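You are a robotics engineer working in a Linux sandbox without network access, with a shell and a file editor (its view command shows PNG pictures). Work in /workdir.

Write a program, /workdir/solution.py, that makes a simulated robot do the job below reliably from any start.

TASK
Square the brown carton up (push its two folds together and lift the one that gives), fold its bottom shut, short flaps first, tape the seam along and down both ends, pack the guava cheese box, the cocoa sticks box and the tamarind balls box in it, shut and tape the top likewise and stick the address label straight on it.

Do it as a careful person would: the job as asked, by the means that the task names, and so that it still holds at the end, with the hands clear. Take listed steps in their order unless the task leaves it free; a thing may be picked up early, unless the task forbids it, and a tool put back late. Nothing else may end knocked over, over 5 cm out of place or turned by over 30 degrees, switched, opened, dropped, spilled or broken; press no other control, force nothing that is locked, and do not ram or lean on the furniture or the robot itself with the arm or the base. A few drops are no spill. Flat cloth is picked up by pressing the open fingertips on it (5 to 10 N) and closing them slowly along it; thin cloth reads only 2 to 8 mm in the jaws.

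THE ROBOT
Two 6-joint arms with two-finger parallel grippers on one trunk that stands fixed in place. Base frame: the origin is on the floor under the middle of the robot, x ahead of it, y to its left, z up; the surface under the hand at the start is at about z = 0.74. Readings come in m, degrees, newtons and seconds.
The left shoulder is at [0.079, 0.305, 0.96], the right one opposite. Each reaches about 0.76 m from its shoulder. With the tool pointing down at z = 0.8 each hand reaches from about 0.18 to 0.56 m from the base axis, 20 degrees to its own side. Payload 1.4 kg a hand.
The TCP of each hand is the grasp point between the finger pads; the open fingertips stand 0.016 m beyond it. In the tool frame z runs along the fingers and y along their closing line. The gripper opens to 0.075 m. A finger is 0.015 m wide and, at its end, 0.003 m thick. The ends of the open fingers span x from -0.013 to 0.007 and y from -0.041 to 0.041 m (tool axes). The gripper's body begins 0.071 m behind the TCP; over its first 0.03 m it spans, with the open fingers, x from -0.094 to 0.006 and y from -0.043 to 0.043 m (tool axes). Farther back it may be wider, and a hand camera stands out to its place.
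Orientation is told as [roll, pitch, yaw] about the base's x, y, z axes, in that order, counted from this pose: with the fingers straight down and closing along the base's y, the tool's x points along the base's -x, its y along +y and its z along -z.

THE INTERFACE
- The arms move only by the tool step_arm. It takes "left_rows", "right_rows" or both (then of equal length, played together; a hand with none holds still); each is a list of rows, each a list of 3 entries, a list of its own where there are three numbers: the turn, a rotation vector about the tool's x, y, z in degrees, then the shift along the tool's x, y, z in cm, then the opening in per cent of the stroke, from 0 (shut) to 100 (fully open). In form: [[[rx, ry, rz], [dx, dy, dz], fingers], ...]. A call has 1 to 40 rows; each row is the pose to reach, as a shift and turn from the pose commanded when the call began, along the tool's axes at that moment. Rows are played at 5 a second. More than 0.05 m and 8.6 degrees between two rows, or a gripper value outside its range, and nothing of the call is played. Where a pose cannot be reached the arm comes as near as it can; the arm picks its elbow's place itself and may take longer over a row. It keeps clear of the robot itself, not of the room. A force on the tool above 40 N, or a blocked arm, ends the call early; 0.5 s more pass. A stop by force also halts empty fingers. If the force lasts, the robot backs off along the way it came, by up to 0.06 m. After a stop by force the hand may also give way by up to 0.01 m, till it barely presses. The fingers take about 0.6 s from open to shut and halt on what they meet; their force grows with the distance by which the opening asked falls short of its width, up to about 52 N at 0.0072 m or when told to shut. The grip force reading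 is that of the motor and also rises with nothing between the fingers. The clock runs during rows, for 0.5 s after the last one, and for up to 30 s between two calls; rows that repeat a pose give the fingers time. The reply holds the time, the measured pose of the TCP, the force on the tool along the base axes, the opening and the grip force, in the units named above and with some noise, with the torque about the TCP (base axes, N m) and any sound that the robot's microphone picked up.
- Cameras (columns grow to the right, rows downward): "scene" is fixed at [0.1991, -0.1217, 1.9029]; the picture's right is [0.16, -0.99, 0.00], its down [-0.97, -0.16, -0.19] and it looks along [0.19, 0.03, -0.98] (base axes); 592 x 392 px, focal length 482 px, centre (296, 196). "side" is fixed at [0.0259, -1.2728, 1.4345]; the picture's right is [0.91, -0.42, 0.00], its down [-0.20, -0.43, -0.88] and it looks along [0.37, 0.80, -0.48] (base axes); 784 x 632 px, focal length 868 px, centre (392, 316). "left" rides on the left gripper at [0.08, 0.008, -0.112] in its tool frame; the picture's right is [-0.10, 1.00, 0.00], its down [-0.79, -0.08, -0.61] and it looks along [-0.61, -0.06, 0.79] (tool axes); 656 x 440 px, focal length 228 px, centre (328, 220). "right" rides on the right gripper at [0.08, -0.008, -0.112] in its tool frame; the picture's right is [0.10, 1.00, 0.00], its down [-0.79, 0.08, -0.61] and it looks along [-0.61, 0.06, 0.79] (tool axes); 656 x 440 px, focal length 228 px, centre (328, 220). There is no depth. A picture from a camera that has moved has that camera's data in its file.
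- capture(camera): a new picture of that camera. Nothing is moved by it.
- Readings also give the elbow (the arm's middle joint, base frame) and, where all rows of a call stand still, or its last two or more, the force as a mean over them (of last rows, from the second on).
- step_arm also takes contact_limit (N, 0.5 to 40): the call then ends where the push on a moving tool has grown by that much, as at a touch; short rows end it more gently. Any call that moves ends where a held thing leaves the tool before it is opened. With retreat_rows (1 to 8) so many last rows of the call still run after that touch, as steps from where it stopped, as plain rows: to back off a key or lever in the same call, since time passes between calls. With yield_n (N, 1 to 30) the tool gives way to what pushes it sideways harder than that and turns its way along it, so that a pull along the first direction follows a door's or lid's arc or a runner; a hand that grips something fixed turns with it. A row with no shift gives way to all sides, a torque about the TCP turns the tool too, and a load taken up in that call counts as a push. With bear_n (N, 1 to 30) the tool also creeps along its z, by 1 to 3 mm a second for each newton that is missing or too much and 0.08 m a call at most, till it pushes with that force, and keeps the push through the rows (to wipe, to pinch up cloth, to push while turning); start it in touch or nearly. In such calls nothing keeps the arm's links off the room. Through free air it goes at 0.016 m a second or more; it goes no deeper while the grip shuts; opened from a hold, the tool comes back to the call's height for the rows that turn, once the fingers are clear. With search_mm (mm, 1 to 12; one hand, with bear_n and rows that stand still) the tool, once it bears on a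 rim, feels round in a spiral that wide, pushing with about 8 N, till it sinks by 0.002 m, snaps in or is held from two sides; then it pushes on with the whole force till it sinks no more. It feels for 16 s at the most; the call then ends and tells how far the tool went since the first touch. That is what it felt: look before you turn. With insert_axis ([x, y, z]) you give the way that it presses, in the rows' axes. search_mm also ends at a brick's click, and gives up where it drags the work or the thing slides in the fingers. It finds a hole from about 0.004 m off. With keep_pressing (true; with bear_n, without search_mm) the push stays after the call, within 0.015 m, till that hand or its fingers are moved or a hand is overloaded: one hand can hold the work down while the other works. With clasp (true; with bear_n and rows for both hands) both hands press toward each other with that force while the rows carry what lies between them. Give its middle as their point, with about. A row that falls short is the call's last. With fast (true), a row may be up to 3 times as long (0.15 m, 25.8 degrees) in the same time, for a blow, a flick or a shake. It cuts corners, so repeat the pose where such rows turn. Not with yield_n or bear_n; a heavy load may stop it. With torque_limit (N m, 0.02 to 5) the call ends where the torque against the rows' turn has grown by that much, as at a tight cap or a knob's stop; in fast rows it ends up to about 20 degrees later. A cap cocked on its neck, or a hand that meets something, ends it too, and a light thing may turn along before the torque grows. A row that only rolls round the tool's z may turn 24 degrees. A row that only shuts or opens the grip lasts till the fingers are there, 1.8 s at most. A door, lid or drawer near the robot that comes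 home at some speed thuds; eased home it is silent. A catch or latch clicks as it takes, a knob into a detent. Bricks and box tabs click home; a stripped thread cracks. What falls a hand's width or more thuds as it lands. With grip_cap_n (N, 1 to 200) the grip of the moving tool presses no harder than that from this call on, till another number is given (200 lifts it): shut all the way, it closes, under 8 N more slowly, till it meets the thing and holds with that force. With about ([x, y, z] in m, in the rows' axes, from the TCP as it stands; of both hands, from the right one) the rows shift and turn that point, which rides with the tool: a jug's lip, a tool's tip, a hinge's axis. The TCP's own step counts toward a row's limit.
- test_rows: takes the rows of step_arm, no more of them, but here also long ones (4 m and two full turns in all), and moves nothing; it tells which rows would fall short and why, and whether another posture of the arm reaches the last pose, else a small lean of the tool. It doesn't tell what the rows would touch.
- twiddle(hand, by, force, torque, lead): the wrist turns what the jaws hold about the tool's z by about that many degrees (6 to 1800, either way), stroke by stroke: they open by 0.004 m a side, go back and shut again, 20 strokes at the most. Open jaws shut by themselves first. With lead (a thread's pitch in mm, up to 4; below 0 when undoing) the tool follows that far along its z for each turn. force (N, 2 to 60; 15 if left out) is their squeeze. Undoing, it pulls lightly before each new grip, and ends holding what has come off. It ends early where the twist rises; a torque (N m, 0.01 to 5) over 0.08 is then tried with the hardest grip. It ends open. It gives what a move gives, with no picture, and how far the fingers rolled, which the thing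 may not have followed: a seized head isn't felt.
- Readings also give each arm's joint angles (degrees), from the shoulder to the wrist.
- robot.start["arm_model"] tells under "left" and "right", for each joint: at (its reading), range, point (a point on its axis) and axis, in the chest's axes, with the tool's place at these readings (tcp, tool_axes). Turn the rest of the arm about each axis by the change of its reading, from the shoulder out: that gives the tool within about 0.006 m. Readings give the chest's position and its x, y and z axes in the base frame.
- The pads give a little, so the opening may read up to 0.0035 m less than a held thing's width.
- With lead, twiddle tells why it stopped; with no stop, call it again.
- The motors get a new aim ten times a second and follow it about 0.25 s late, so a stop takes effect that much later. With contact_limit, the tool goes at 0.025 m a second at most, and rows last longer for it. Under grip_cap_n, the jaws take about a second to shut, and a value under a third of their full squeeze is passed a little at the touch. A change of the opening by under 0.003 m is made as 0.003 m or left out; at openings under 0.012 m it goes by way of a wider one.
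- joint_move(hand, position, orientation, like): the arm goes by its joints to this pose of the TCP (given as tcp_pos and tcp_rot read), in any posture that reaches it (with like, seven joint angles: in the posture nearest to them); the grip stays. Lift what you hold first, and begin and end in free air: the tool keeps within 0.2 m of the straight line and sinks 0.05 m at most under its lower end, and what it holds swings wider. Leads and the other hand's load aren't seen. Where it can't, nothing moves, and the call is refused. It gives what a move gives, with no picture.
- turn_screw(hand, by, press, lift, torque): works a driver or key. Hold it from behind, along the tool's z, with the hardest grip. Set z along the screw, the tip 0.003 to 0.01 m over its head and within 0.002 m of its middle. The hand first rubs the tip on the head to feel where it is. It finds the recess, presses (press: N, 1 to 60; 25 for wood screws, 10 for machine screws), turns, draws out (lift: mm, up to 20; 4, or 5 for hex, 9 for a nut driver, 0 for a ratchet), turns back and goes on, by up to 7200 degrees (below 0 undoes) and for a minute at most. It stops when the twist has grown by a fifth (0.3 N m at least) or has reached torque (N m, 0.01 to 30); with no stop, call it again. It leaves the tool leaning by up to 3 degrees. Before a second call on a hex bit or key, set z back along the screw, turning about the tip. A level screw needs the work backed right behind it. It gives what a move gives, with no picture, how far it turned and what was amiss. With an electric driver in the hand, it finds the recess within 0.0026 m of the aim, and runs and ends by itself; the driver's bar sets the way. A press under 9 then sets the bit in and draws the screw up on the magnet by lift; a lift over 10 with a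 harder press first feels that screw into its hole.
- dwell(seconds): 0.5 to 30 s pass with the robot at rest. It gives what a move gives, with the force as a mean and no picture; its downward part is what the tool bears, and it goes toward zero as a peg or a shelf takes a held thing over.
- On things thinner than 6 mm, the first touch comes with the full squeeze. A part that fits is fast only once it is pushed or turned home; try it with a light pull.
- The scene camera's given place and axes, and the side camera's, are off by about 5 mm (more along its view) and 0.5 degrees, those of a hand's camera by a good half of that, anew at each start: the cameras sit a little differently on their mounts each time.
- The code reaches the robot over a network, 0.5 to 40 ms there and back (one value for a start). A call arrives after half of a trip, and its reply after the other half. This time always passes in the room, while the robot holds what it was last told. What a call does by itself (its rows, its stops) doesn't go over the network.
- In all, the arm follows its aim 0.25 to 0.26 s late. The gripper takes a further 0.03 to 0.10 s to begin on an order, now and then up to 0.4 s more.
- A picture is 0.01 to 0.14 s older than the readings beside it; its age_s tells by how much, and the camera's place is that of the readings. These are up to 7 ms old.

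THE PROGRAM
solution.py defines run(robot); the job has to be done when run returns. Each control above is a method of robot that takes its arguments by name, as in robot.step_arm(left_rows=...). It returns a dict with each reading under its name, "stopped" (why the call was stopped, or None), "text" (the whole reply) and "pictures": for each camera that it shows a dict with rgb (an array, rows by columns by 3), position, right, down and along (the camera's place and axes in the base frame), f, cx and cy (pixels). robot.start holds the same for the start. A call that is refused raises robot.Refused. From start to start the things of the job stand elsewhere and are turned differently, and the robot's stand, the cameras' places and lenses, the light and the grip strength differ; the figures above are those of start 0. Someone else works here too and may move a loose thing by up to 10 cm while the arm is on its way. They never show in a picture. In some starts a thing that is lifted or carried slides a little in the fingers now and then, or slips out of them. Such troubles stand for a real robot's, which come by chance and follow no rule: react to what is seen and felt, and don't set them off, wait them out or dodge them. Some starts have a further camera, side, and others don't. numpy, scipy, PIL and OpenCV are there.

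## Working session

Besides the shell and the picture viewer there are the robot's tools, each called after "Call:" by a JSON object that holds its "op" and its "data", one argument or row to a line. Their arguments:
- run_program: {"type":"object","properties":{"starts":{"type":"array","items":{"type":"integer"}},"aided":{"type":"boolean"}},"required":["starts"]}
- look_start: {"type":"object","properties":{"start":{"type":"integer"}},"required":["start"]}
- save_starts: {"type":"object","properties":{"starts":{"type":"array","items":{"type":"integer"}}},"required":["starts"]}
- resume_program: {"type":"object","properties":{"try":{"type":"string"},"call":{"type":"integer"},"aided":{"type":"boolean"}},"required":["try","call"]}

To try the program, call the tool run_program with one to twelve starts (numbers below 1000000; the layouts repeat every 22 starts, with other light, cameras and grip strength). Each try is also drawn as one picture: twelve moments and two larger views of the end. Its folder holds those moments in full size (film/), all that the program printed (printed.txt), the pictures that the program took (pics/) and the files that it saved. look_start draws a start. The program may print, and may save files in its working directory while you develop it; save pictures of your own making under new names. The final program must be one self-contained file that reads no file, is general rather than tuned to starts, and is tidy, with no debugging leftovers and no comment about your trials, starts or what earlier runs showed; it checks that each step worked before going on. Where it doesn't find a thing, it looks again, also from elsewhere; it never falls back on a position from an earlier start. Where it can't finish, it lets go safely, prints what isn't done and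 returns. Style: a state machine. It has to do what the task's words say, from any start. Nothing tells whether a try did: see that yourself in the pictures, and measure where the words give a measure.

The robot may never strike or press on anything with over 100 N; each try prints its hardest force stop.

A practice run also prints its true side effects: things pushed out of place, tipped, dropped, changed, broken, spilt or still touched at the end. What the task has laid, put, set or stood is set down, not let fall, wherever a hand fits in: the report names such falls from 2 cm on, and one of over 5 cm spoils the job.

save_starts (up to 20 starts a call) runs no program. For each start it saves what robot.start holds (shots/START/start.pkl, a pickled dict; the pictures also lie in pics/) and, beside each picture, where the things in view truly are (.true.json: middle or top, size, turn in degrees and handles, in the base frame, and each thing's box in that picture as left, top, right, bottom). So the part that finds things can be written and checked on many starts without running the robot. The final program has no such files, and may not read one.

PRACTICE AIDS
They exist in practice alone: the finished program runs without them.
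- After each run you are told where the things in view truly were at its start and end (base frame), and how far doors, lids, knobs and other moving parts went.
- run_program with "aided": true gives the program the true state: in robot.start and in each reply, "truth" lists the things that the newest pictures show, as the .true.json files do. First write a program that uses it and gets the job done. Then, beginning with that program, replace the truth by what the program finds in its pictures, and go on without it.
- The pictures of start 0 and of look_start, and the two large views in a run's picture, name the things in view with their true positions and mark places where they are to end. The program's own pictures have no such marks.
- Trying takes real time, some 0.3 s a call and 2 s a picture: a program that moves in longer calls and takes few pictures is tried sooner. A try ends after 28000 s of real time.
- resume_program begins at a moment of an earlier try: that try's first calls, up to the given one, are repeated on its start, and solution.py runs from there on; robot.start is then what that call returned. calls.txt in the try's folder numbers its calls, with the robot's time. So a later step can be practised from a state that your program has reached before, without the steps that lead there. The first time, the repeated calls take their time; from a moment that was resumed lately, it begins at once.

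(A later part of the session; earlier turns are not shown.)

```bash
cd /workdir; sed -n 330,800p parts/h_job.py
```

```text
            carton.x = believed.copy()
            carton.shear(corner)
            carton.sigma[3] = 15
            world.locate(carton, views)
            world.fit_shape(views)
            return outline_match(evidence) - 0.4

        corner = best_of((carton.corner, *range(92, 0, -15)), match, 0.25)[0]
        if corner is None:
            carton.x, carton.handled = believed, True
            raise Trouble('the carton cannot be made out')
        match(corner)

    def carry(self, beds, places):
        """Carry the carton by a flap to one of these places, to lie on one of these walls or to stand."""
        rig, carton = self.rig, self.carton
        plan = self.plan_haul(carton, beds, places)[0]
        if not plan:
            raise Trouble('there is no way to carry the carton')
        place, lift, haul = plan
        arm, after, body = haul.arm, haul.pinch.carton.at(place), carton.middle.inverse() @ haul.start
        helper = rig.other(arm)
        self.park(helper)
        self.approach(carton, {arm: haul.way_in()[0]}, Pinch.JAWS)
        haul.start = carton.middle @ body
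        ready, taken = haul.way_in()[1:]
        if haul.pinch.by_end:
            self.wedge_in(arm, ready, taken)
        else:
            self.close_in({arm: [ready, taken]})
        self.pinch(arm)
        self.unbrace(helper)
        rig.move(arm, *[frame @ haul.pinch.pose for frame in haul.flight(after.middle, lift)])
        down, clear = haul.way_out(after.middle)
        rig.move(arm, down, speed=0.04)
        carton.x, carton.bed = after.x, after.bed
        if haul.pinch.by_end:
            self.brace(helper, [down, clear])
        rig.grip(arm, 0.014 if haul.pinch.by_end else Pinch.JAWS)
        rig.move(arm, clear)
        self.unbrace(helper)
        if carton.bed is None:
            carton.name_sides(BENCH_YAW)
        self.look_over()

    def centre(self, slack=0.012):
        """Set the standing carton on the bench, unless it stands there."""
        if not self.carton.pose.is_near(self.bench, slack, 250 * slack):
            self.carry([None], [self.bench, self.bench.turned(rz(180))])

    def tumble(self, *beds):
        """Give the carton a quarter turn, on to one of these walls or to stand."""
        turns = sorted(range(0, 360, 15), key=lambda turn: abs(nearest(turn, 0)))
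        self.carry(beds, [self.bench @ Pose((0, -back, 0), rz(turn)) for back in (0, 0.03, 0.06) for turn in turns])

    def push_into_reach(self):
        """Push the lying carton away along an arc, till a hand has room to take its upper flap."""
        rig, carton, arm = self.rig, self.carton, self.right
        obstacles = self.world.obstacles([carton], TABLE - 0.1)

        def places(length, radius):
            pivot = Pose((radius, 0, 0))
            return [carton.pose @ pivot.turned(rz(-math.degrees(arc / radius))) @ pivot.inverse()
                    for arc in np.linspace(0, length, 5)]

        def way(length, radius):
            fingers = tip_at((-0.1 ** 2 / radius, -0.135, 0.132), aim(90, 88))
            return [carton.pose @ fingers.moved((0, -0.02, 0))] + [place @ fingers for place in places(length, radius)]

        def ease(arc):
            return least(lambda: min(1000 * obstacles.gap(placed(place, carton.balls)) for place in places(*arc)[2:]) - 5,
                         lambda: rig.ease(arm, way(*arc), obstacles),
                         lambda: self.plan_haul(carton.at(places(*arc)[-2]), [None], [self.bench])[1])

        arc = choose(itertools.product((0.02, 0.035, 0.05, 0.07, 0.1), (0.2, 0.13, 0.4, 2)), ease, 'get at the carton', 5)
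        self.park(self.left)
        self.approach(carton, {arm: way(*arc)[0].raised(0.035)}, FULL_OPENING)
        poses = way(*arc)
        self.close_in({arm: poses + [poses[-2].raised(0.03)]})
        carton.put(places(*arc)[-1])
        self.look_over()

    def stand_up(self):
        carton = self.carton
        self.keep_clear()
        if carton.bed == carton.FRONT and self.plan_haul(carton, [None], [self.bench])[1] < 2:
            self.push_into_reach()
            raise Moved('the carton has been pushed into reach')
        if carton.bed is not None:
            self.tumble(None)
        self.centre()

    def lay_on_end(self):
        self.keep_clear()
        if self.carton.bed is None:
            self.tumble(Carton.LEFT, Carton.RIGHT)

    # -------------------------------------------------------------------------- the flaps

    def fold_flaps(self):
        """Fold the short flaps in, and the long ones over them till they hold them down."""
        carton = self.carton
        self.keep_clear()
        if carton.upper[::2].min() < 60 or self.measure_long_flaps().max() < 12:
            carton.upper[::2] = np.minimum(carton.upper[::2], 45)
            self.centre(0.025)
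            self.fold_short_flaps()
        self.fold_long_flaps()
        if self.measure_long_flaps().min() < 33:
            raise Trouble('the flaps do not stay folded')

    def measure_long_flaps(self):
        """See at what angles the long flaps have come to rest."""
        carton, views = self.carton, self.look_over()
        evidence = self.world.evidence(carton, views)

        def fits(k, angle):
            carton.upper[k] = angle
            return outline_match(evidence)

        for k in (carton.FRONT, carton.BACK) * 2:
            carton.upper[k] = max(range(0, 49, 4), key=functools.partial(fits, k))
        self.world.fit_shape(views)
        return carton.upper[1::2]

    def fold_short_flaps(self):
        """Push both short flaps in at once, and lay the right hand's slanted edge across both."""
        rig, carton, left, right = self.rig, self.carton, self.left, self.right

        def push(arm, angle):
            flap = carton.flap(1 - arm.side, angle)
            axes = carton.pose.R @ (aim(10, 36) if arm is left else aim(180, 52, 180))
            pose = tip_at(flap @ (-0.006, 0, 0.052), axes)
            return pose.pressing(np.interp(angle, (0, 10, 100), (0, 2, 4.5)) * flap.R[:, 0])

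        self.approach(carton, {arm: push(arm, -35) for arm in rig.arms}, 0)
        self.close_in({arm: [push(arm, angle) for angle in (-15, 0, 10, 24)] for arm in rig.arms}, 0.015)
        rig.move_together({arm: [push(arm, angle) for angle in np.linspace(32, 94 - 4 * arm.side, 8)]
                           for arm in rig.arms}, 0.04)
        across = tip_at(carton.rim @ (-0.05, -0.021, 0.001), right.goal.R)
        rig.move(right, right.goal.raised(0.04), across.raised(0.06), across.raised(0.04),
                 across.pressing(-4 * UP, SLANT), speed=0.07)
        rig.move_together({left: [push(left, 70)], right: [across.pressing(-9 * UP, (TIP + SLANT) / 2)]}, 0.04)
        rig.move(left, left.goal.backed(0.07))
        carton.upper[::2] = 88

    def fold_long_flaps(self):
        """Fold the long flaps flat, and let them spring back.

        A push slides the carton unless the other hand holds it. So the left hand takes the far flap
        by its end and turns it halfway, the right pushes the near one down, and the left opens
        and bears down on both.
        """
        rig, carton, left, right = self.rig, self.carton, self.left, self.right
        obstacles, first = self.world.obstacles(but=[carton]), carton.upper[carton.BACK]
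        first *= first > 8

        def hold(dip, angle, turn=0, jaws=carton.CARD):
            axes = carton.flap(carton.BACK, angle - turn).R @ rx(270 - dip - turn / 6) @ rz(90)
            return tip_at(carton.flap(carton.BACK, angle) @ (-0.002, -0.08, 0.047), axes, FINGER_EDGE + (0, jaws / 2, 0))

        def bearing(angle, *rest, pull=0):
            pose, (down, lever) = hold(dip, angle, *rest), (np.interp(angle, CREASE[0], row) for row in CREASE[1:])
            return pose.pressing(carton.pose.R @ (0, -pull, -down),
                                 pose.inverse() @ carton.flap(carton.BACK, 90) @ (0, -0.07, lever))

        def push(azimuth, angle, force=0):
            flap = carton.flap(carton.FRONT, angle)
            pose = tip_at(flap @ (-0.003, 0.015, 0.054), carton.pose.R @ aim(azimuth, 55), (0.004, 0, 0.016))
            return pose.pressing(force * flap.R[:, 0])

        def ease(dip):
            turns = ((first, 0), (20, 0), (40, 0), (60, 0), (58, 18), (64, 32), (78, 62), (90, 90))
            return rig.ease(left, [hold(dip, first).backed(0.055)] + [hold(dip, *turn) for turn in turns],
                            obstacles, FLAP_JAWS)

        dip = choose(range(8, 39, 3), ease, 'take the far flap', 2)
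        azimuth = choose((150, 135, 165, 120), lambda azimuth: rig.ease(right, [push(azimuth, -30), push(azimuth, 90)],
                                                                        obstacles, 0), 'push the near flap')
        rig.travel(left, hold(dip, first).backed(0.055), FLAP_JAWS)
        planned = carton.pose
        self.find(carton, left)
        if not carton.pose.is_near(planned, 0.03, 15):
            raise Trouble('the carton has slipped away')
        self.close_in({left: [hold(dip, first).backed(0.04), hold(dip, first)]})
        self.pinch(left)
        rig.move(left, *map(bearing, np.linspace(first, 40, 8)), speed=0.04)
        if right.goal.wrench.any():
            rig.move(right, right.goal.raised(0.02), right.goal.raised(0.1))
        rig.move(left, bearing(50), bearing(60), speed=0.04)
        carton.upper[carton.BACK] = 60
        rig.travel(right, push(azimuth, -30), 0)
        self.close_in({right: [push(azimuth, -15), push(azimuth, 0), push(azimuth, 10, 3)]}, 0.03)
        force = 5
        for angle in (17, 24, 31, 39, 47, 56, 65, 74, 83, 92, 92):
            rig.move_together({left: [bearing(np.clip(90 - angle, 50, 60), pull=0.7 * force * cos_sin(angle)[0])],
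                               right: [push(azimuth, angle, force)]}, 0.04)
            force += np.clip(200 * (right.lag - left.lag) @ carton.flap(carton.FRONT, angle).R[:, 0], -1.5, 1.5) + 0.3
        left.jaws = carton.CARD
        rig.move(left, bearing(52, 4, FLAP_JAWS / 2, pull=1.5), bearing(58, 18, FLAP_JAWS, pull=2.5),
                 speed=0.02, jaws=FLAP_JAWS)
        rig.move(left, *[bearing(angle, turn, FLAP_JAWS, pull=pull)
                         for angle, turn, pull in np.linspace((64, 32, 2.5), (92, 92, 1), 4)], speed=0.04)
        rig.move_together({left: [hold(dip + (92 - angle) / 6, angle, angle, FLAP_JAWS) for angle in (75, 60, 45)],
                           right: [push(azimuth, angle) for angle in (75, 60, 45)]}, 0.04)
        rig.move_together({arm: [arm.goal.backed(0.04).raised(0.03)] for arm in rig.arms})
        carton.upper[1::2] = 43

    # -------------------------------------------------------------------------- the tape

    def tape(self):
        """Tape the seam in one strip: up the right wall, along the top and down the left wall."""
        rig, carton, left, right = self.rig, self.carton, self.left, self.right
        self.put_gun_down()
        if self.gun_ease(self.gun.pose) < 3:
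            self.move_gun(self.zones[:1])
        self.take(right, self.gun, Gun.GRIP)
        strip = Strip(rig, carton)
        rig.move(right, right.goal.raised(HOVER))

        def flatten(height):
            return tip_at(carton.rim @ (-0.07, 0, height), carton.pose.R @ aim(0, 32), FINGER_EDGE)

        rig.travel(right, strip.gun_at(strip.UP_WALL[0] + (0.05, 0, 0)))
        self.approach(carton, {left: flatten(0.06).backed(0.07)}, 0.07)
        if strip.seat.follow() > 8:
            raise Moved('the tape gun has turned in the jaws')
        self.close_in({left: [flatten(0.065), flatten(0.04)]})
        rig.move(left, flatten(0.025).pressing(-8 * UP), flatten(0.002).pressing(-21 * UP), speed=0.04, jaws=0.03)
        rig.move(right, strip.gun_at(strip.UP_WALL[0] + (0.015, 0, 0)))
        strip.roll(strip.UP_WALL, 2)
        strip.round_corner(strip.UP_WALL, strip.FIRST_HALF)
        strip.roll(strip.FIRST_HALF, 8)
        rig.move(left, flatten(0.002), flatten(0.04))
        carton.upper[:] = 90
        self.park(left)
        strip.roll(strip.SECOND_HALF, 14)
        strip.round_corner(strip.SECOND_HALF, strip.down_wall)
        self.brace(left, [right.goal] + [strip.gun_at(place, strip.PUSH) for place in strip.down_wall],
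                   offsets=(-0.01, -0.04, -0.07, 0.04))
        strip.roll(strip.down_wall, 17)
        rig.move(right, strip.gun_at(strip.down_wall[1] - (0.015, 0, 0)))
        self.unbrace(left)
        strip.cut()

    def put_gun_down(self):
        if self.right.load:
            self.put_down(self.right, self.gun.pose)
            self.find(self.gun, self.right)

    def put_gun_back(self):
        gun = self.gun
        self.put_gun_down()
        home = Pose((*gun.home[:2], TABLE), rz(gun.home[2]))
        if not gun.pose.is_near(home, 0.025, 12):
            self.slide_gun([home.toward(gun.pose, share) for share in (0, 0.1, 0.2)])
            raise Moved('the tape gun has been slid back')

    # -------------------------------------------------------------------------- the boxes

    def packing_grip(self, box, place, obstacles):
        """The grip by which the right hand can take a box from a place to pack it; and its ease."""
        return best_of(map(box.end_grip, (0, 180)), lambda grip: self.rig.ease(
            self.right, column(place @ grip), obstacles, box.jaws))

    def set_aside(self, box, zones):
        """Move a box to a free place; if it can be done, to one well inside the table from which it can be packed."""
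        standing = self.carton if self.carton.bed is None else Carton.made_up(self.bench, None)
        obstacles = self.world.obstacles([box, self.carton], also=[standing])
        spots = by_distance(grid((0.35, 0.0), 0.2, 0.46, 0.02), HANDOVER)
        places = list(self.free_places(box, zones, spots, range(-90, 270, 30)))
        handy = (place for place in places if self.packing_grip(box, place, obstacles)[1] >= 8)

        def risk(place):
            return np.digitize(self.world.depth_on_top(place @ box.parts).min(), (0.04, 0.03, 0.02))

        self.carry_box(box, sorted(itertools.islice(handy, 300), key=risk), sorted(places, key=risk))

    def pack(self):
        """Put the handiest box in the carton: the first two at its ends, the third between them."""
        rig, world, carton, arm = self.rig, self.world, self.carton, self.right
        if any(self.note_if_packed(box) for box in world.boxes if box.on_table and box.handled):
            return
        self.take_stock()
        end = (1, -1, 0)[len(self.packed)]
        grips = {box: self.packing_grip(box, box.pose, world.obstacles([box]))
                 for box in world.boxes if box not in self.packed}
        box = min(grips, key=lambda box: (grips[box][1] < 2) * norm(box.pose.p - HANDOVER))
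        grip, ease = grips[box]

        def way(last_lean):
            near, far = 0.036 * end, (0.0805 - box.size[1] / 2) * end
            return [tip_at(carton.rim @ (x, -0.034, z), carton.pose.R @ ry(-6 * end) @ aim(90, 90 - lean))
                    for x, z, lean in ((near, 0.125, 12), (near, 0.1, 10), (near, -0.007, 5), (far, -0.04, last_lean),
                                       (far, -0.06, last_lean))]

        if ease < 2:
            self.set_aside(box, carton.bulk())
            raise Moved(f'the {box.name} has been brought within reach')
        self.park(self.left)
        self.take(arm, box, grip, BOX_GRIP)
        rig.move(arm, arm.goal.raised(HOVER))
        lean = choose((0, 3, 6), lambda lean: min(map(arm.slack, way(lean))), 'reach into the carton', 3)
        self.approach(carton, {arm: way(lean)[0]}, 0)
        poses = way(lean)
        self.close_in({arm: poses[1:]})
        arm.load, box.on_table = None, True
        rig.grip(arm, box.size[1] + 0.01)
        rig.move(arm, *poses[-2::-1])
        if not self.note_if_packed(box):
            raise Trouble(f'the {box.name} is not to be seen in the carton')

    def note_if_packed(self, box):
        """Look into the carton for a box, from one place after another."""
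        def views():
            yield self.rig.look(self.right)
            self.park(self.right)
            yield self.rig.look(self.rig.scene)
            self.face(self.right, self.carton.rim.p, (75, 65), (0.3, 0.26))
            yield self.rig.look(self.right)

        if any(self.world.shows_packed(box, view) for view in views()):
            box.on_table, self.carton.filled = False, True
            self.packed.append(box)
        return box in self.packed

    # -------------------------------------------------------------------------- the label

    def take_label(self):
        """Pinch the label's free end and peel it off; first drag the carton aside if it is in the way."""
        rig, world, carton, label, arm = self.rig, self.world, self.carton, self.label, self.left
        aside = self.bench.R[:, 0]

        def way_in(tilt, grip):
            pose = label.pose @ label.stance @ label.tipped(tilt, -0.015) @ grip
            return [pose.backed(0.04), pose.backed(0.03), pose.backed(label.FREE * (cos_sin(tilt)[0] - 1)), pose]

        def jaws(tilt):
            return 0.02 + 2 * label.FREE * cos_sin(tilt)[1]

        def way_out(pose):
            return [pose.backed(0.03).raised(0.03), pose.backed(0.03).raised(0.07)]

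        def ease(option):
            (shift, tilt), slant, roll = option
            moved, grip = carton.at(carton.pose.moved(shift * aside)), label.grip(slant, roll)
            obstacles, standing = world.obstacles([label, carton], also=[moved]), world.obstacles([carton], TABLE - 0.1)
            return (1 if shift else 2.5) * least(
                lambda: rig.ease(arm, way_in(tilt, grip), obstacles, jaws(tilt)),
                lambda: min(map(arm.slack, way_out(way_in(tilt, grip)[-1]))),
                lambda: rig.ease(arm, [moved.rim @ LABEL_PLACE @ LABEL_LAYING @ grip], obstacles, 0.015),
                lambda: 1000 * standing.gap(placed(moved.pose, moved.balls)) + 50 * (not shift))

        def drag():
            first = self.right.upright(carton.rim @ (0.03, 0, 0))
            return [first, first.moved((shift + 0.01) * aside)]

        plans = sorted(itertools.product((0, 0.05, 0.1, 0.14), (18, 26, 34, 42)), key=lambda plan: plan[1] + 80 * plan[0])
        self.park(self.right)
        self.face(arm, world.feeder.pose @ label.SEAT @ label.stance.p, distances=(0.22, 0.28))
        if not world.locate_label(self.find(world.feeder, arm)):
            raise Trouble('the label is not on its feeder')
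        (shift, tilt), slant, roll = choose(itertools.product(plans, (0, 10, -10, 20, -20, 30), (-90, 90)),
                                            ease, 'take the label', 7)
        if shift:
            self.drag(carton, self.right, drag, BRACE_JAWS, 9)
            raise Moved('the carton has been dragged aside')
        grip = label.grip(slant, roll)
        ready, *way, taken = way_in(tilt, grip)
        self.approach(world.feeder, {arm: ready}, jaws(tilt))
        self.close_in({arm: way}, 0.03)
        rig.move(arm, taken, speed=0.006, jaws=0.014)
        rig.grip(arm, 0)
        arm.load, arm.grip, label.on_table = label, grip, False
        rig.move(arm, *way_out(taken), speed=0.04)

    def lay_label(self):
        """Fetch the label, lay its far end on the carton, hold it there and let go."""
        rig, world, carton, left, right = self.rig, self.world, self.carton, self.left, self.right
        if not left.load:
            if not self.label.on_table and any(world.see_label(carton.rim @ LABEL_PLACE, view) for view in self.look_over()):
                return
            self.take_label()
        self.approach(carton, {left: (carton.rim @ LABEL_PLACE @ LABEL_LAYING @ left.grip).raised(0.04),
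                               right: self.dab(0.03, 0)[0].raised(HOVER)}, 0)
        held = world.see_label(left.pose @ left.grip.inverse(), rig.look(right))
        if not held:
            left.load = None
            raise Trouble('the label is not in the hand')
        pose = carton.rim @ LABEL_PLACE @ LABEL_LAYING @ held.inverse() @ left.pose
        self.close_in({left: [pose.raised(0.025), pose]}, 0.03)
        self.close_in({right: self.dab(0.03, 0)}, 0.03)
        left.load = None
        rig.grip(left, 0.015)
        rig.move(left, pose.backed(0.05), speed=0.04)
        if not world.see_label(carton.rim @ LABEL_PLACE, rig.look(right)):
            rig.grip(left, 0)
            left.load = self.label
            raise Trouble('the label has not stayed on the carton')

    def dab(self, x, y):
        """The right hand's way down on to a point of the label."""
        pose = self.right.upright(self.carton.rim @ LABEL_PLACE @ (x, y, 0))
        return [pose.raised(0.012), pose.raised(-0.002).pressing(-8 * UP)]

    def press_label(self):
        rig, carton, arm = self.rig, self.carton, self.right
        self.park(self.left)
        rig.move(arm, arm.goal.raised(0.04))
        self.approach(carton, {arm: self.dab(0.03, 0)[0].raised(0.03)}, 0)
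        for spot in itertools.product((0.03, 0, -0.03), (0, 0.02, -0.02)):
            rig.move(arm, arm.goal.raised(0.015), *self.dab(*spot), speed=0.04)
        rig.move(arm, arm.goal.raised(HOVER))
        seen = self.world.see_label(carton.rim @ LABEL_PLACE, rig.look(arm))
        if not seen or not seen.is_near(carton.rim @ LABEL_PLACE, 0.02, 8):
            raise Trouble('the label is not seen straight on the carton')

    def look_over(self):
        for arm in self.rig.arms:
            self.face(arm, self.carton.rim.p)
        views = self.find(self.carton, *self.rig.arms)
        self.world.fit_shape(views)
        return views


PATIENCE = 18
CREASING_TIME = 8
NEARLY_FLAT, SQUARE = 10, 87
BEST_BENCH = np.array([0.425, -0.11, TABLE])
BENCH_YAW = -90
END_ROOM = block((0, -0.15, 0), (0.33, 0.15, 0.2))
SLANT = np.array([-0.094, 0, -0.05])
FINGER_EDGE = np.array([0.007, 0, 0.016])
FLAP_JAWS = 0.04
CREASE = ((0, 10, 48, 90), (0, 1.5, 7.5, 12), (0.07, 0.07, 0.037, 0.047))
LABEL_PLACE = Pose((0, -0.035, Carton.CARD / 2))
LABEL_LAYING = Label.tipped(21, 0.035)
HANDOVER = np.array([0.33, 0.09, TABLE])
FLAT_SHEET = lattice((-0.178, -0.122, 0), (0.178, 0.122, 0))
FOLD_FORCES = ((2, 15, 30, 45, 65, 94, 115, 137), (15, 15, 12, 8, 6, 3.5, 0.5, 0), (0, 1, 2, 3, 5, 10, 9, 9))


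def fold_grip(corner):
    """The pose that pushes at the free fold, in the frame of the wall on the table."""
    c, s = cos_sin(corner)
    return tip_at((Carton.LENGTH / 2 + Carton.WIDTH * c, 0, Carton.WIDTH * s - 0.0034), aim(180, 45, 90))


STATES = [('survey the table', Job.survey),
          ('lay out the work', Job.lay_out),
          ('make room', Job.make_room),
          ('slide the flat carton into reach', Job.slide_carton),
          ('square the carton up', Job.square),
          ('stand it on its top', Job.stand_up),
          ('fold the bottom shut', Job.fold_flaps),
          ('tape the bottom', Job.tape),
          ('put the tape gun down', Job.put_gun_down),
          ('lay the carton on its end', Job.lay_on_end),
          ('stand it on its bottom', Job.stand_up),
          ('pack the first box', Job.pack),
          ('pack the second box', Job.pack),
          ('pack the third box', Job.pack),
          ('fold the top shut', Job.fold_flaps),
          ('tape the top', Job.tape),
          ('put the tape gun back', Job.put_gun_back),
          ('lay the label on', Job.lay_label),
          ('press the label down', Job.press_label)]


def run(robot):
    Job(robot).run()
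```

```bash
cd /workdir; cat parts/g_skills.py
```

```text
# ------------------------------------------------------------------------------ skills

HOVER = 0.07
BOX_GRIP = 16
BRACE, BRACE_JAWS = 15, 0.02


class Skills:
    """Looking at things, picking them up and putting them down."""

    def __init__(self, robot):
        self.world = World()
        self.rig = Rig(robot, self.world)
        self.left, self.right = self.rig.arms
        self.carton, self.gun, self.label = self.world.carton, self.world.gun, self.world.label

    def park(self, *arms):
        for arm in arms:
            self.rig.travel(arm, arm.tool(np.array([35.0 * arm.side, 0, 80, 40, 0, 0])), FULL_OPENING)

    def recover(self):
        """Stop pressing, put down what is held and draw the hands back, as far as each of that goes."""
        arms = sorted(self.rig.arms, key=lambda arm: bool(arm.load))
        for arm, step in [*itertools.product(arms, [self.withdraw]), *itertools.product(arms, [self.put_back, self.park])]:
            try:
                step(arm)
            except Trouble as trouble:
                print(f'While drawing the {arm.name} hand back: {trouble}.')

    def withdraw(self, arm):
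        """Take a hand a little way off what it touches or pinches."""
        rig, obstacles = self.rig, self.world.obstacles()
        if rig.room(arm, arm.joints(arm.pose), obstacles) < 0.015:
            pose = arm.pose
            rig.move(arm, pose)
            if not arm.load and arm.opening > arm.jaws + 0.001:
                rig.grip(arm, min(arm.opening + 0.015, FULL_OPENING))
            ways = [pose.backed(back).raised(up) for back, up in ((0.04, 0.01), (0.03, 0.03), (0, 0.05), (0.02, 0.15))]
            rig.move(arm, best_of(ways, lambda way: rig.ease(arm, [way], obstacles))[0] or ways[0], speed=0.05)

    def put_back(self, arm):
        if arm.load and arm.load is not self.label:
            self.put_down(arm, arm.load.pose)

    def face(self, arm, target, dips=(60, 45, 75), distances=(0.3, 0.36, 0.25, 0.45)):
        """Bring a hand to where its camera has a point in plain view."""
        obstacles, other = self.world.obstacles(), self.rig.other(arm)
        beside = other.bulk(other.goal)
        options = (viewpoint(target, aim(arm.bearing(target) + arm.side * swing, dip), distance)
                   for distance in distances for dip in dips for swing in (-25, 0, -45, 20))
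        pose = choose(options, lambda pose: min(self.rig.ease(arm, [pose], obstacles, FULL_OPENING),
                                                1000 * ball_gap(arm.balls(arm.joints(pose)), beside)),
                      'get a look', 15)
        self.rig.travel(arm, pose, FULL_OPENING)

    def find(self, thing, *arms):
        """Find a thing with the scene camera and these hands' cameras, or else from elsewhere."""
        rig = self.rig
        views = [rig.look(owner) for owner in (rig.scene, *arms)]
        if self.world.locate(thing, views):
            return views
        for arm in rig.arms:
            if not arm.load:
                self.park(arm)
        views = [rig.look(rig.scene)]
        for arm in rig.arms:
            if not arm.load:
                self.face(arm, thing.pose.p, distances=(0.36, 0.45, 0.6))
                views.append(rig.look(arm))
                self.park(arm)
        if not self.world.locate(thing, views):
            raise Trouble(f'the {thing.name} is not to be seen')
        return views

    def take_stock(self):
        """Look for those of the loose things that are not seen where they were."""
        world, views = self.world, [self.rig.look(self.rig.scene)]
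        for thing in world.things:
            if thing.on_table and is_gone(thing, world.evidence(thing, views)):
                world.locate(thing, views)

    def approach(self, thing, poses, jaws):
        """Bring hands to poses that were planned for a thing, and see that it is still there."""
        planned = thing.pose
        jaws = jaws if isinstance(jaws, dict) else dict.fromkeys(poses, jaws)
        for arm, pose in poses.items():
            self.rig.travel(arm, pose, jaws[arm])
        self.find(thing, *poses)
        if not thing.pose.is_near(planned, 0.015, 8):
            raise Moved(f'the {thing.name} has moved')
        for arm, pose in poses.items():
            self.rig.travel(arm, pose, jaws[arm])

    def seems_moved(self, thing, arm):
        """Whether a hand's picture casts doubt on a thing's place."""
        seen, view = copy.deepcopy(thing), self.rig.look(arm)
        evidence = {(seen, view): self.world.evidence(thing, [view])[thing, view]}
        fit({seen: thing.x}, evidence, (30, 20, 12, 8, 5, 3))
        return is_gone(thing, evidence) or not seen.pose.is_near(thing.pose, 0.012, 10)

    def close_in(self, ways, speed=0.05):
        """Go to the first pose of each hand's way, settle there and go on slowly."""
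        self.rig.move_together({arm: way[:1] for arm, way in ways.items()})
        self.rig.settle(*ways)
        self.rig.move_together({arm: way[1:] for arm, way in ways.items()}, speed)

    def touch_down(self, arm, pose):
        """Set the fingertips down on what lies under a pose; gives how much higher that is."""
        self.close_in({arm: [pose.raised(0.014), pose.raised(-0.003).pressing(-3 * UP)]}, 0.03)
        return (arm.pose @ TIP - pose @ TIP)[2]

    def take(self, arm, thing, grip, force=200):
        """Grasp a thing from above; grip is the tool's pose in the thing's frame."""
        for wary in (True, False):
            self.approach(thing, {arm: (thing.pose @ grip).raised(HOVER)}, thing.jaws)
            pose = thing.pose @ grip
            self.rig.move(arm, pose.raised(0.04))
            if not (wary and self.seems_moved(thing, arm)):
                self.close_in({arm: [pose.raised(0.04), pose]})
                if not (wary and self.seems_moved(thing, arm)):
                    break
            self.rig.move(arm, pose.raised(HOVER))
        self.rig.grip(arm, 0, force)
        if arm.opening < thing.thinnest:
            raise Trouble(f'the {arm.name} hand missed the {thing.name}')
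        arm.load, arm.grip, thing.on_table, thing.handled = thing, grip, False, True

    def pinch(self, arm):
        self.rig.grip(arm, 0)
        if arm.opening < 0.001:
            raise Trouble(f'the {arm.name} hand missed the flap')

    def plan_brace(self, arm, carton, other_poses, offsets=(-0.01, -0.04, 0.04), enough=22):
        """A pose on the carton's shut upper side, clear of where the other hand has to go; and its ease."""
        rig, other, roof = self.rig, self.rig.other(arm), carton.roof
        obstacles = self.world.obstacles([self.carton], also=[carton])
        beside = np.vstack([other.bulk(pose) for pose in other_poses])

        def ease(pose):
            return least(lambda: rig.ease(arm, [pose.raised(0.012)], obstacles, BRACE_JAWS) - 8,
                         lambda: 1000 * min(ball_gap(arm.bulk(way, BRACE_JAWS), beside)
                                            for way in (pose.raised(0.02), pose.pressing(-BRACE * UP))))

        return best_of((tip_at(roof @ (x, y, 0), aim(arm.side * azimuth, dip, arm.side * roll))
                        for x in offsets for y in (0, -0.03, -0.045, 0.03) for roll in (-40, -20, -60, 45)
                        for azimuth in (*range(-30, -106, -15), -15) for dip in (56, 62, 48, 40)), ease, enough)

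    def brace(self, arm, other_poses, **where):
        """Hold the carton down."""
        rig, pose = self.rig, self.plan_brace(arm, self.carton, other_poses, **where)[0]
        if not pose:
            raise Trouble('there is no way to hold the carton down')
        rig.travel(arm, pose.raised(0.02), BRACE_JAWS)
        rig.move(arm, pose, pose.pressing(-BRACE * UP), speed=0.05)

    def unbrace(self, arm):
        if arm.goal.wrench.any():
            self.rig.move_together({hand: [hand.goal.raised(0), hand.goal.raised(0.02 * (hand is arm))]
                                    for hand in self.rig.arms})
            self.park(arm)

    def wedge_in(self, arm, ready, taken):
        """Hold the carton down, and push the jaws over the end of a long flap that it stands on.

        One finger has to swing the short flap in. That catches on a long flap which leans inward,
        and comes free as the carton is swayed.
        """
        rig, helper, way = self.rig, self.rig.other(arm), unit(taken.p - ready.p)
        self.brace(helper, [ready, taken])
        held, across = helper.goal, self.carton.pose.R[:, 1]
        self.close_in({arm: [ready, ready.toward(taken, 0.75)]})
        for sway in (-3, -4.5, -6, -7.5, -3, -1.5, 0, 1.5, 3, 4.5):
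            if (arm.lag - helper.lag) @ way > 0.007:
                rig.move(arm, ready.toward(taken, 0.1))
                rig.move(helper, held.pressing(sway * across - BRACE * UP))
                rig.move(arm, ready.toward(taken, 0.75))
        rig.move_together({arm: [taken], helper: [held]}, 0.05)
        rig.push_home(arm, way)

    def release(self, arm):
        """Let go of the thing held, which stands on something, and rise from it."""
        jaws = arm.load.jaws
        arm.shed_load()
        self.rig.grip(arm, jaws)
        self.rig.move(arm, arm.goal.raised(HOVER))

    def put_down(self, arm, place):
        pose = place @ arm.grip
        self.rig.travel(arm, pose.raised(0.03))
        self.close_in({arm: [pose.raised(0.015), pose.raised(-0.001)]}, 0.03)
        self.release(arm)

    def carry_box(self, box, good_places, other_places):
        """Move a box to the first of the places that one of the hands can bring it to."""
        rig, obstacles, jaws = self.rig, self.world.obstacles(but=[box]), box.jaws

        def ease(arm, pose):
            return rig.ease(arm, column(pose), obstacles, jaws)

        holds = [(arm, box.grip(turn, shift, lean, cant), box.grip(turn, shift, lean, 0, cant))
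                 for cant in (0, 10, -10) for shift in (0, 0.02, -0.02) for lean in (0, 15, -15, 30, -30, 45)
                 for turn in (0, 180) for arm in rig.arms]
        holds = [(*hold, ease(hold[0], box.pose @ hold[1])) for hold in holds]
        holds = sorted((hold for hold in holds if hold[3] > 0), key=lambda hold: -min(hold[3], 8))[:16]

        def plan(places):
            return best_of(itertools.product(places, holds), lambda way: min(way[1][3], ease(way[1][0], way[0] @ way[1][2])),
                           min([8] + [hold[3] for hold in holds[:1]]))[0]

        way = plan(good_places) or plan(other_places)
        if not way:
            self.drag_box(box)
            raise Moved(f'the {box.name} has been dragged into the open')
        place, (arm, grip, seated, _) = way
        self.park(rig.other(arm))
        self.take(arm, box, grip, BOX_GRIP)
        rig.move(arm, arm.goal.raised(0.03))
        arm.grip = seated
        self.put_down(arm, place)
        self.find(box, arm)

    def drag(self, thing, arm, way, jaws, load):
        """Drag a thing under the fingertips; way gives their first and last pose for the thing as it lies."""
        rig = self.rig
        self.park(rig.other(arm))
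        self.approach(thing, {arm: way()[0].raised(HOVER)}, jaws)
        first, last = way()
        self.close_in({arm: [first.raised(0.015), first]}, 0.03)
        rig.shove(arm, last, load)
        rig.move(arm, last, last.raised(HOVER))
        thing.x[:2] += (last @ TIP - first @ TIP)[:2]
        self.find(thing, arm)

    def drag_box(self, box):
        """Drag a box that no hand can take to a free place nearby."""
        rig, obstacles = self.rig, self.world.obstacles(but=[box])
        spots = by_distance(grid(box.x, 0.08, 0.08, 0.02), box.pose.p)[1:]
        places = itertools.islice(self.free_places(box, [self.world.leaflet], spots, box.x[2:], depth=0.075), 6)

        def way(place, dip, roll, azimuth):
            return [tip_at(pose.p + box.size[2] * UP, aim(azimuth, dip, roll)) for pose in (box.pose, place)]

        def ease(option):
            return rig.ease(option[-1], sum(map(column, way(*option[:-1])), []), obstacles, BRACE_JAWS)

        *option, arm = choose(itertools.product(places, (90, 105, 120, 70), (0, 90, -90), range(-120, 121, 30), rig.arms),
                              ease, f'move the {box.name}')
        self.drag(box, arm, lambda: way(*option), BRACE_JAWS, 9)

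    def free_places(self, thing, zones, spots, yaws, margin=0.035, depth=0.025):
        """Poses of a thing on the table that are clear of some zones and of the other things."""
        others = [other.bulk() for other in self.world.things + [self.label] if other.on_table and other is not thing]
        others, zones = Solids(np.concatenate([[self.world.leaflet]] + others)), Solids(zones)
        for spot, yaw in itertools.product(spots, yaws):
            place = Pose(spot, rz(yaw))
            balls = placed(place, thing.balls)
            if zones.gap(balls) > 0 and others.gap(balls) > margin and self.world.depth_on_top(balls[:, :3]).min() > depth:
                yield place

    def slide_gun(self, places):
        """Slide the tape gun by its handle to the first of the places that the hand can follow."""
        rig, gun, arm = self.rig, self.gun, self.right
        obstacles = self.world.obstacles(but=[gun])

        def ease(option):
            place, grip = option
            return rig.ease(arm, column(place @ grip) + column(gun.pose @ grip), obstacles, Gun.jaws)

        place, grip = choose(itertools.product(places, gun.SLIDING_GRIPS), ease, 'move the tape gun')
        self.take(arm, gun, grip)
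        rig.move(arm, *[gun.pose.toward(place, share) @ grip for share in np.linspace(0.2, 1, 5)], speed=0.06)
        rig.settle(arm)
        self.release(arm)
        self.find(gun, arm)

    def plan_haul(self, carton, beds, places, obstacles=None):
        """A way to carry the carton to one of these places and on to one of these beds; and its ease."""
        obstacles, hauls = obstacles or self.world.obstacles(but=[self.carton]), []
        for bed in beds:
            after, laying = carton.tumbled(bed), carton.bed is None and bed is not None
            holds = ([(end, -end * slant) for end in (1, -1) for slant in (132, 134, 130)] if laying else
                     itertools.product((0, -0.3, 0.3, -0.6, 0.6), sorted(range(-66, 67, 11), key=abs)))
            for (offset, slant), k, side in itertools.product(holds, (carton.FRONT, carton.BACK), (1, -1)):
                pinch, start = Pinch(after, k, offset, slant, side), carton.middle.turned(rx(180 * laying))
                hauls += [Haul(self.rig, obstacles, arm, pinch, start, tilt) for arm in self.rig.arms
                          for tilt in ((13, 17, 21) if carton.bed == carton.FRONT else (0,))]
        hauls = sorted((haul for haul in hauls if haul.ease > 0), key=lambda haul: haul.tilt / 2 - min(haul.ease, 12))

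        @functools.cache
        def sequel(after, place):
            return math.inf if after.bed is None else self.plan_haul(after.at(place), [None], places[:24])[1]

        def support(haul, place):
            after, helper = haul.pinch.carton.at(place), self.rig.other(haul.arm)
            return self.plan_brace(helper, after, haul.way_out(after.middle), enough=8)[1] if haul.pinch.by_end else math.inf

        def ease(plan):
            place, lift, haul = plan
            return least(lambda: haul.ease, lambda: haul.ease_to(place @ haul.pinch.carton.stance(), lift),
                         lambda: sequel(haul.pinch.carton, place), lambda: support(haul, place))

        lifts = (0.009,) if carton.filled else (0.025, 0.06)
        return best_of(itertools.product(places, lifts, hauls[:80]), ease, min([8] + [haul.ease for haul in hauls[:1]]))


class Pinch:
    """A hold on one of the carton's upper flaps, by its edge or by its end, in the carton's frame."""

    JAWS, DEPTH = 0.045, 0.019

    def __init__(self, carton, k, offset, slant, side):
        flap, width = carton.middle.inverse() @ carton.flap(k, carton.upper[k]), carton.wall(k)[1]
        axes, touched = rx(180 + slant) @ rz(90 * side), [3 * k + 1]
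        self.by_end = abs(slant) > 90
        if self.by_end:
            tip, self.out = (0, offset * (width - self.DEPTH), 0.043), offset * axes[1]
            touched.append(3 * ((k - offset) % 4) + 1)
        else:
            tip, self.out = (0, offset * width, carton.FLAP - self.DEPTH), UP / axes[2, 2]
        self.pose = flap @ tip_at(tip, axes)
        self.carton, self.blocks = carton, carton.stance().inverse() @ carton.shape()
        self.untouched = np.delete(self.blocks, touched, 0)

    def room(self, pose):
        """The gap between the carton and the open hand at a pose."""
        finger = FINGER + (0, self.JAWS / 2, 0, 0)
        return min(Solids(self.untouched).gap(placed(pose, np.vstack([finger, finger * (1, -1, 1, 1)]))),
                   Solids(self.blocks).gap(placed(pose, np.vstack([PALM, STALK]))))


class Haul:
    """A plan to take the carton by a pinch. The jaws may come tilted: it follows them as it rises."""

    def __init__(self, rig, obstacles, arm, pinch, start, tilt):
        self.rig, self.obstacles, self.arm, self.pinch = rig, obstacles, arm, pinch
        self.start, self.tilt = start, tilt
        self.ease = least(lambda: rig.ease(arm, self.way_in()[::-2], obstacles, Pinch.JAWS),
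                          lambda: 3000 * pinch.room(pinch.pose))

    def taken(self):
        tool = (self.start @ self.pinch.pose).backed(0.008)
        return Pose(tool.p, rotation(self.tilt * np.cross(UP, tool.R[:, 2]))) @ Pose(-tool.p) @ self.start

    def way_in(self):
        pose = self.taken() @ self.pinch.pose
        return [pose @ Pose(self.pinch.out * distance) for distance in (0.038, 0.03, 0)]

    def way_out(self, end):
        return [end @ self.pinch.pose @ Pose(self.pinch.out * distance) for distance in (0, 0.038)]

    def flight(self, end, lift):
        """The carton's frames in the air, with its lowest corner at a height above the table."""
        frames = [self.taken().toward(end, share) for share in np.linspace(0, 1, 9)]
        return [frame.raised(TABLE + lift - (frame @ self.pinch.blocks)[..., 2].min()) for frame in frames]

    def ease_to(self, end, lift):
        margin = self.rig.ease(self.arm, self.way_out(end), self.obstacles, Pinch.JAWS)
        last = self.arm.joints(self.way_in()[-1])
        for frame in self.flight(end, lift) if margin > 0 else []:
            pose = frame @ self.pinch.pose
            q, carton = self.arm.joints(pose), self.pinch.carton
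            margin = least(lambda: min(margin, 45 - np.abs(q - last).max()),
                           lambda: self.rig.ease(self.arm, [pose], self.obstacles, 0),
                           lambda: 1000 * Solids(frame @ self.pinch.blocks).gap(self.arm.balls(q)[:16]),
                           lambda: 1000 * self.obstacles.gap(placed(frame @ carton.stance().inverse(), carton.balls)))
            last = q
        return margin


class Seat:
    """How the tape gun sits in the jaws, as told by the red core of its roll in the hand's pictures.

    x holds its shift in the tool's frame and its turn round the jaws' closing line.
    """

    PIVOT = Pose((-0.03, 0, 0))

    def __init__(self, rig):
        self.rig, self.arm = rig, rig.right
        self.x, self.first, self.sigma = np.zeros(4), np.zeros(4), np.array([0.005, 0.005, 0.005, 0])
        self.measure()
        self.first, self.sigma = self.x.copy(), np.array([0.004, 0, 0.001, 10])

    def slip(self, x):
        return self.PIVOT @ Pose(x[:3], ry(x[3])) @ self.PIVOT.inverse()

    def blocks(self):
        return self.arm.pose @ self.slip(self.x) @ Gun.GRIP.inverse() @ Gun.CORE

    def measure(self):
        view = self.rig.look(self.arm)
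        evidence = {(self, view): 2 * np.float32(view.shows('red') + view.shows('pink')) - 1}
        fit({self: self.first}, evidence, (60, 40, 25, 15, 8, 5, 3))
        return outline_match(evidence, 5) > 0.5

    def follow(self):
        """Correct the hand's grip by what the gun has slid since it was taken; gives the angle of that."""
        if self.measure():
            self.arm.grip = Gun.GRIP @ self.slip(self.x - self.first).inverse()
        return norm(Gun.GRIP.turn_to(self.arm.grip))


class Strip:
    """A strip of tape in the laying. The gun's places are the roller's x and z from the rim, and its pitch."""

    END, TOP = Carton.LENGTH / 2 + Carton.CARD + Gun.RADIUS, Carton.CARD / 2 + Gun.RADIUS
    UP_WALL = np.array([(END, -0.043, 103), (END, -0.005, 103)])
    FIRST_HALF = np.array([(0.1, TOP, 92), (0.009, TOP, 75)])
    SECOND_HALF = np.array([(0.009, TOP, 75), (-0.1, TOP, 18)])
    PUSH, STEP = 5.5, 0.008

    def __init__(self, rig, carton):
        self.rig, self.carton, self.arm = rig, carton, rig.right
        self.seat, self.offset = Seat(rig), np.zeros(3)
        rig.heard.clear()

    @property
    def down_wall(self):
        """The last stretch. Close to the robot the handle stays higher, or the wrist would meet its stand."""
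        return np.array([(-self.END, -0.006, 9), (-self.END, -0.046, np.interp(self.carton.x[0], (0.38, 0.415), (23, 12)))])

    def normal(self, place):
        return self.carton.pose.R @ (UP if place[1] > 0 else (np.sign(place[0]), 0, 0))

    def gun_at(self, place, push=0):
        """The tool pose that has the gun at a place, pushing its roller against the card."""
        (x, z, pitch), rim = place, self.carton.rim
        pose = tip_at(rim @ (x, 0, z) + self.offset, rim.R @ rx(90) @ rz(-pitch), Gun.ROLLER) @ self.arm.grip
        return pose.pressing(-push * self.normal(place), self.arm.grip.inverse() @ Gun.ROLLER)

    def feel(self, place):
        """The roller bears on the card here: note how far from its aim that is."""
        roller, normal = self.arm.grip.inverse() @ Gun.ROLLER, self.normal(place)
        self.offset += normal * (normal @ (self.arm.pose @ roller - self.arm.goal @ roller))

    def roll(self, stretch, rips):
        """Roll along a stretch, or a step farther, till the tape has been heard to rip so many times in all."""
        rig, arm, (first, last) = self.rig, self.arm, stretch
        steps = math.ceil(norm((last - first)[:2]) / self.STEP)
        self.seat.follow()
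        rig.move(arm, self.gun_at(first), self.gun_at(first, self.PUSH), speed=0.04)
        self.feel(first)
        for k in range(steps + 2):
            place = first + (last - first) * k / steps
            rig.move(arm, self.gun_at(place, self.PUSH))
            if k % 3 == 2:
                self.seat.follow()
            if k >= steps and rig.heard.count('rip') >= rips:
                break
        if rig.heard.count('rip') < rips or 'snap' in rig.heard:
            raise Trouble('the tape did not take')
        self.feel(place)
        rig.move(arm, self.gun_at(place))

    def round_corner(self, last, coming):
        wall, top = sorted((last[1], coming[0]), key=lambda place: place[1])
        out, up = (0.014 * np.sign(wall[0]), 0, 0), (0, 0.012, 0)
        way = [wall + out, (wall[0], *top[1:]) + np.add(out, up), top + up]
        self.rig.move(self.arm, *map(self.gun_at, way[::1 if wall[0] > 0 else -1]), speed=0.06)

    def cut(self):
        """Tip the gun toward its blade and draw it off the wall till the tape snaps."""
        self.rig.move(self.arm, self.gun_at((-self.END - 0.03, -0.04, 52)), self.gun_at((-self.END - 0.1, 0.06, 70)))
        if 'snap' not in self.rig.heard:
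            raise Trouble('the tape was not cut')


def viewpoint(target, axes, distance):
    """The tool pose with these axes whose camera sees a point above the fingertips."""
    return Pose(target - axes @ (CAMERA + distance * unit((-0.27, 0, 1))), axes)


def column(pose):
    """The poses on a hand's way straight down to this one."""
    return [pose.raised(share * HOVER) for share in (0, 1, 0.33, 0.67)]


def by_distance(spots, point):
    return spots[np.argsort(norm(spots - point))]
```

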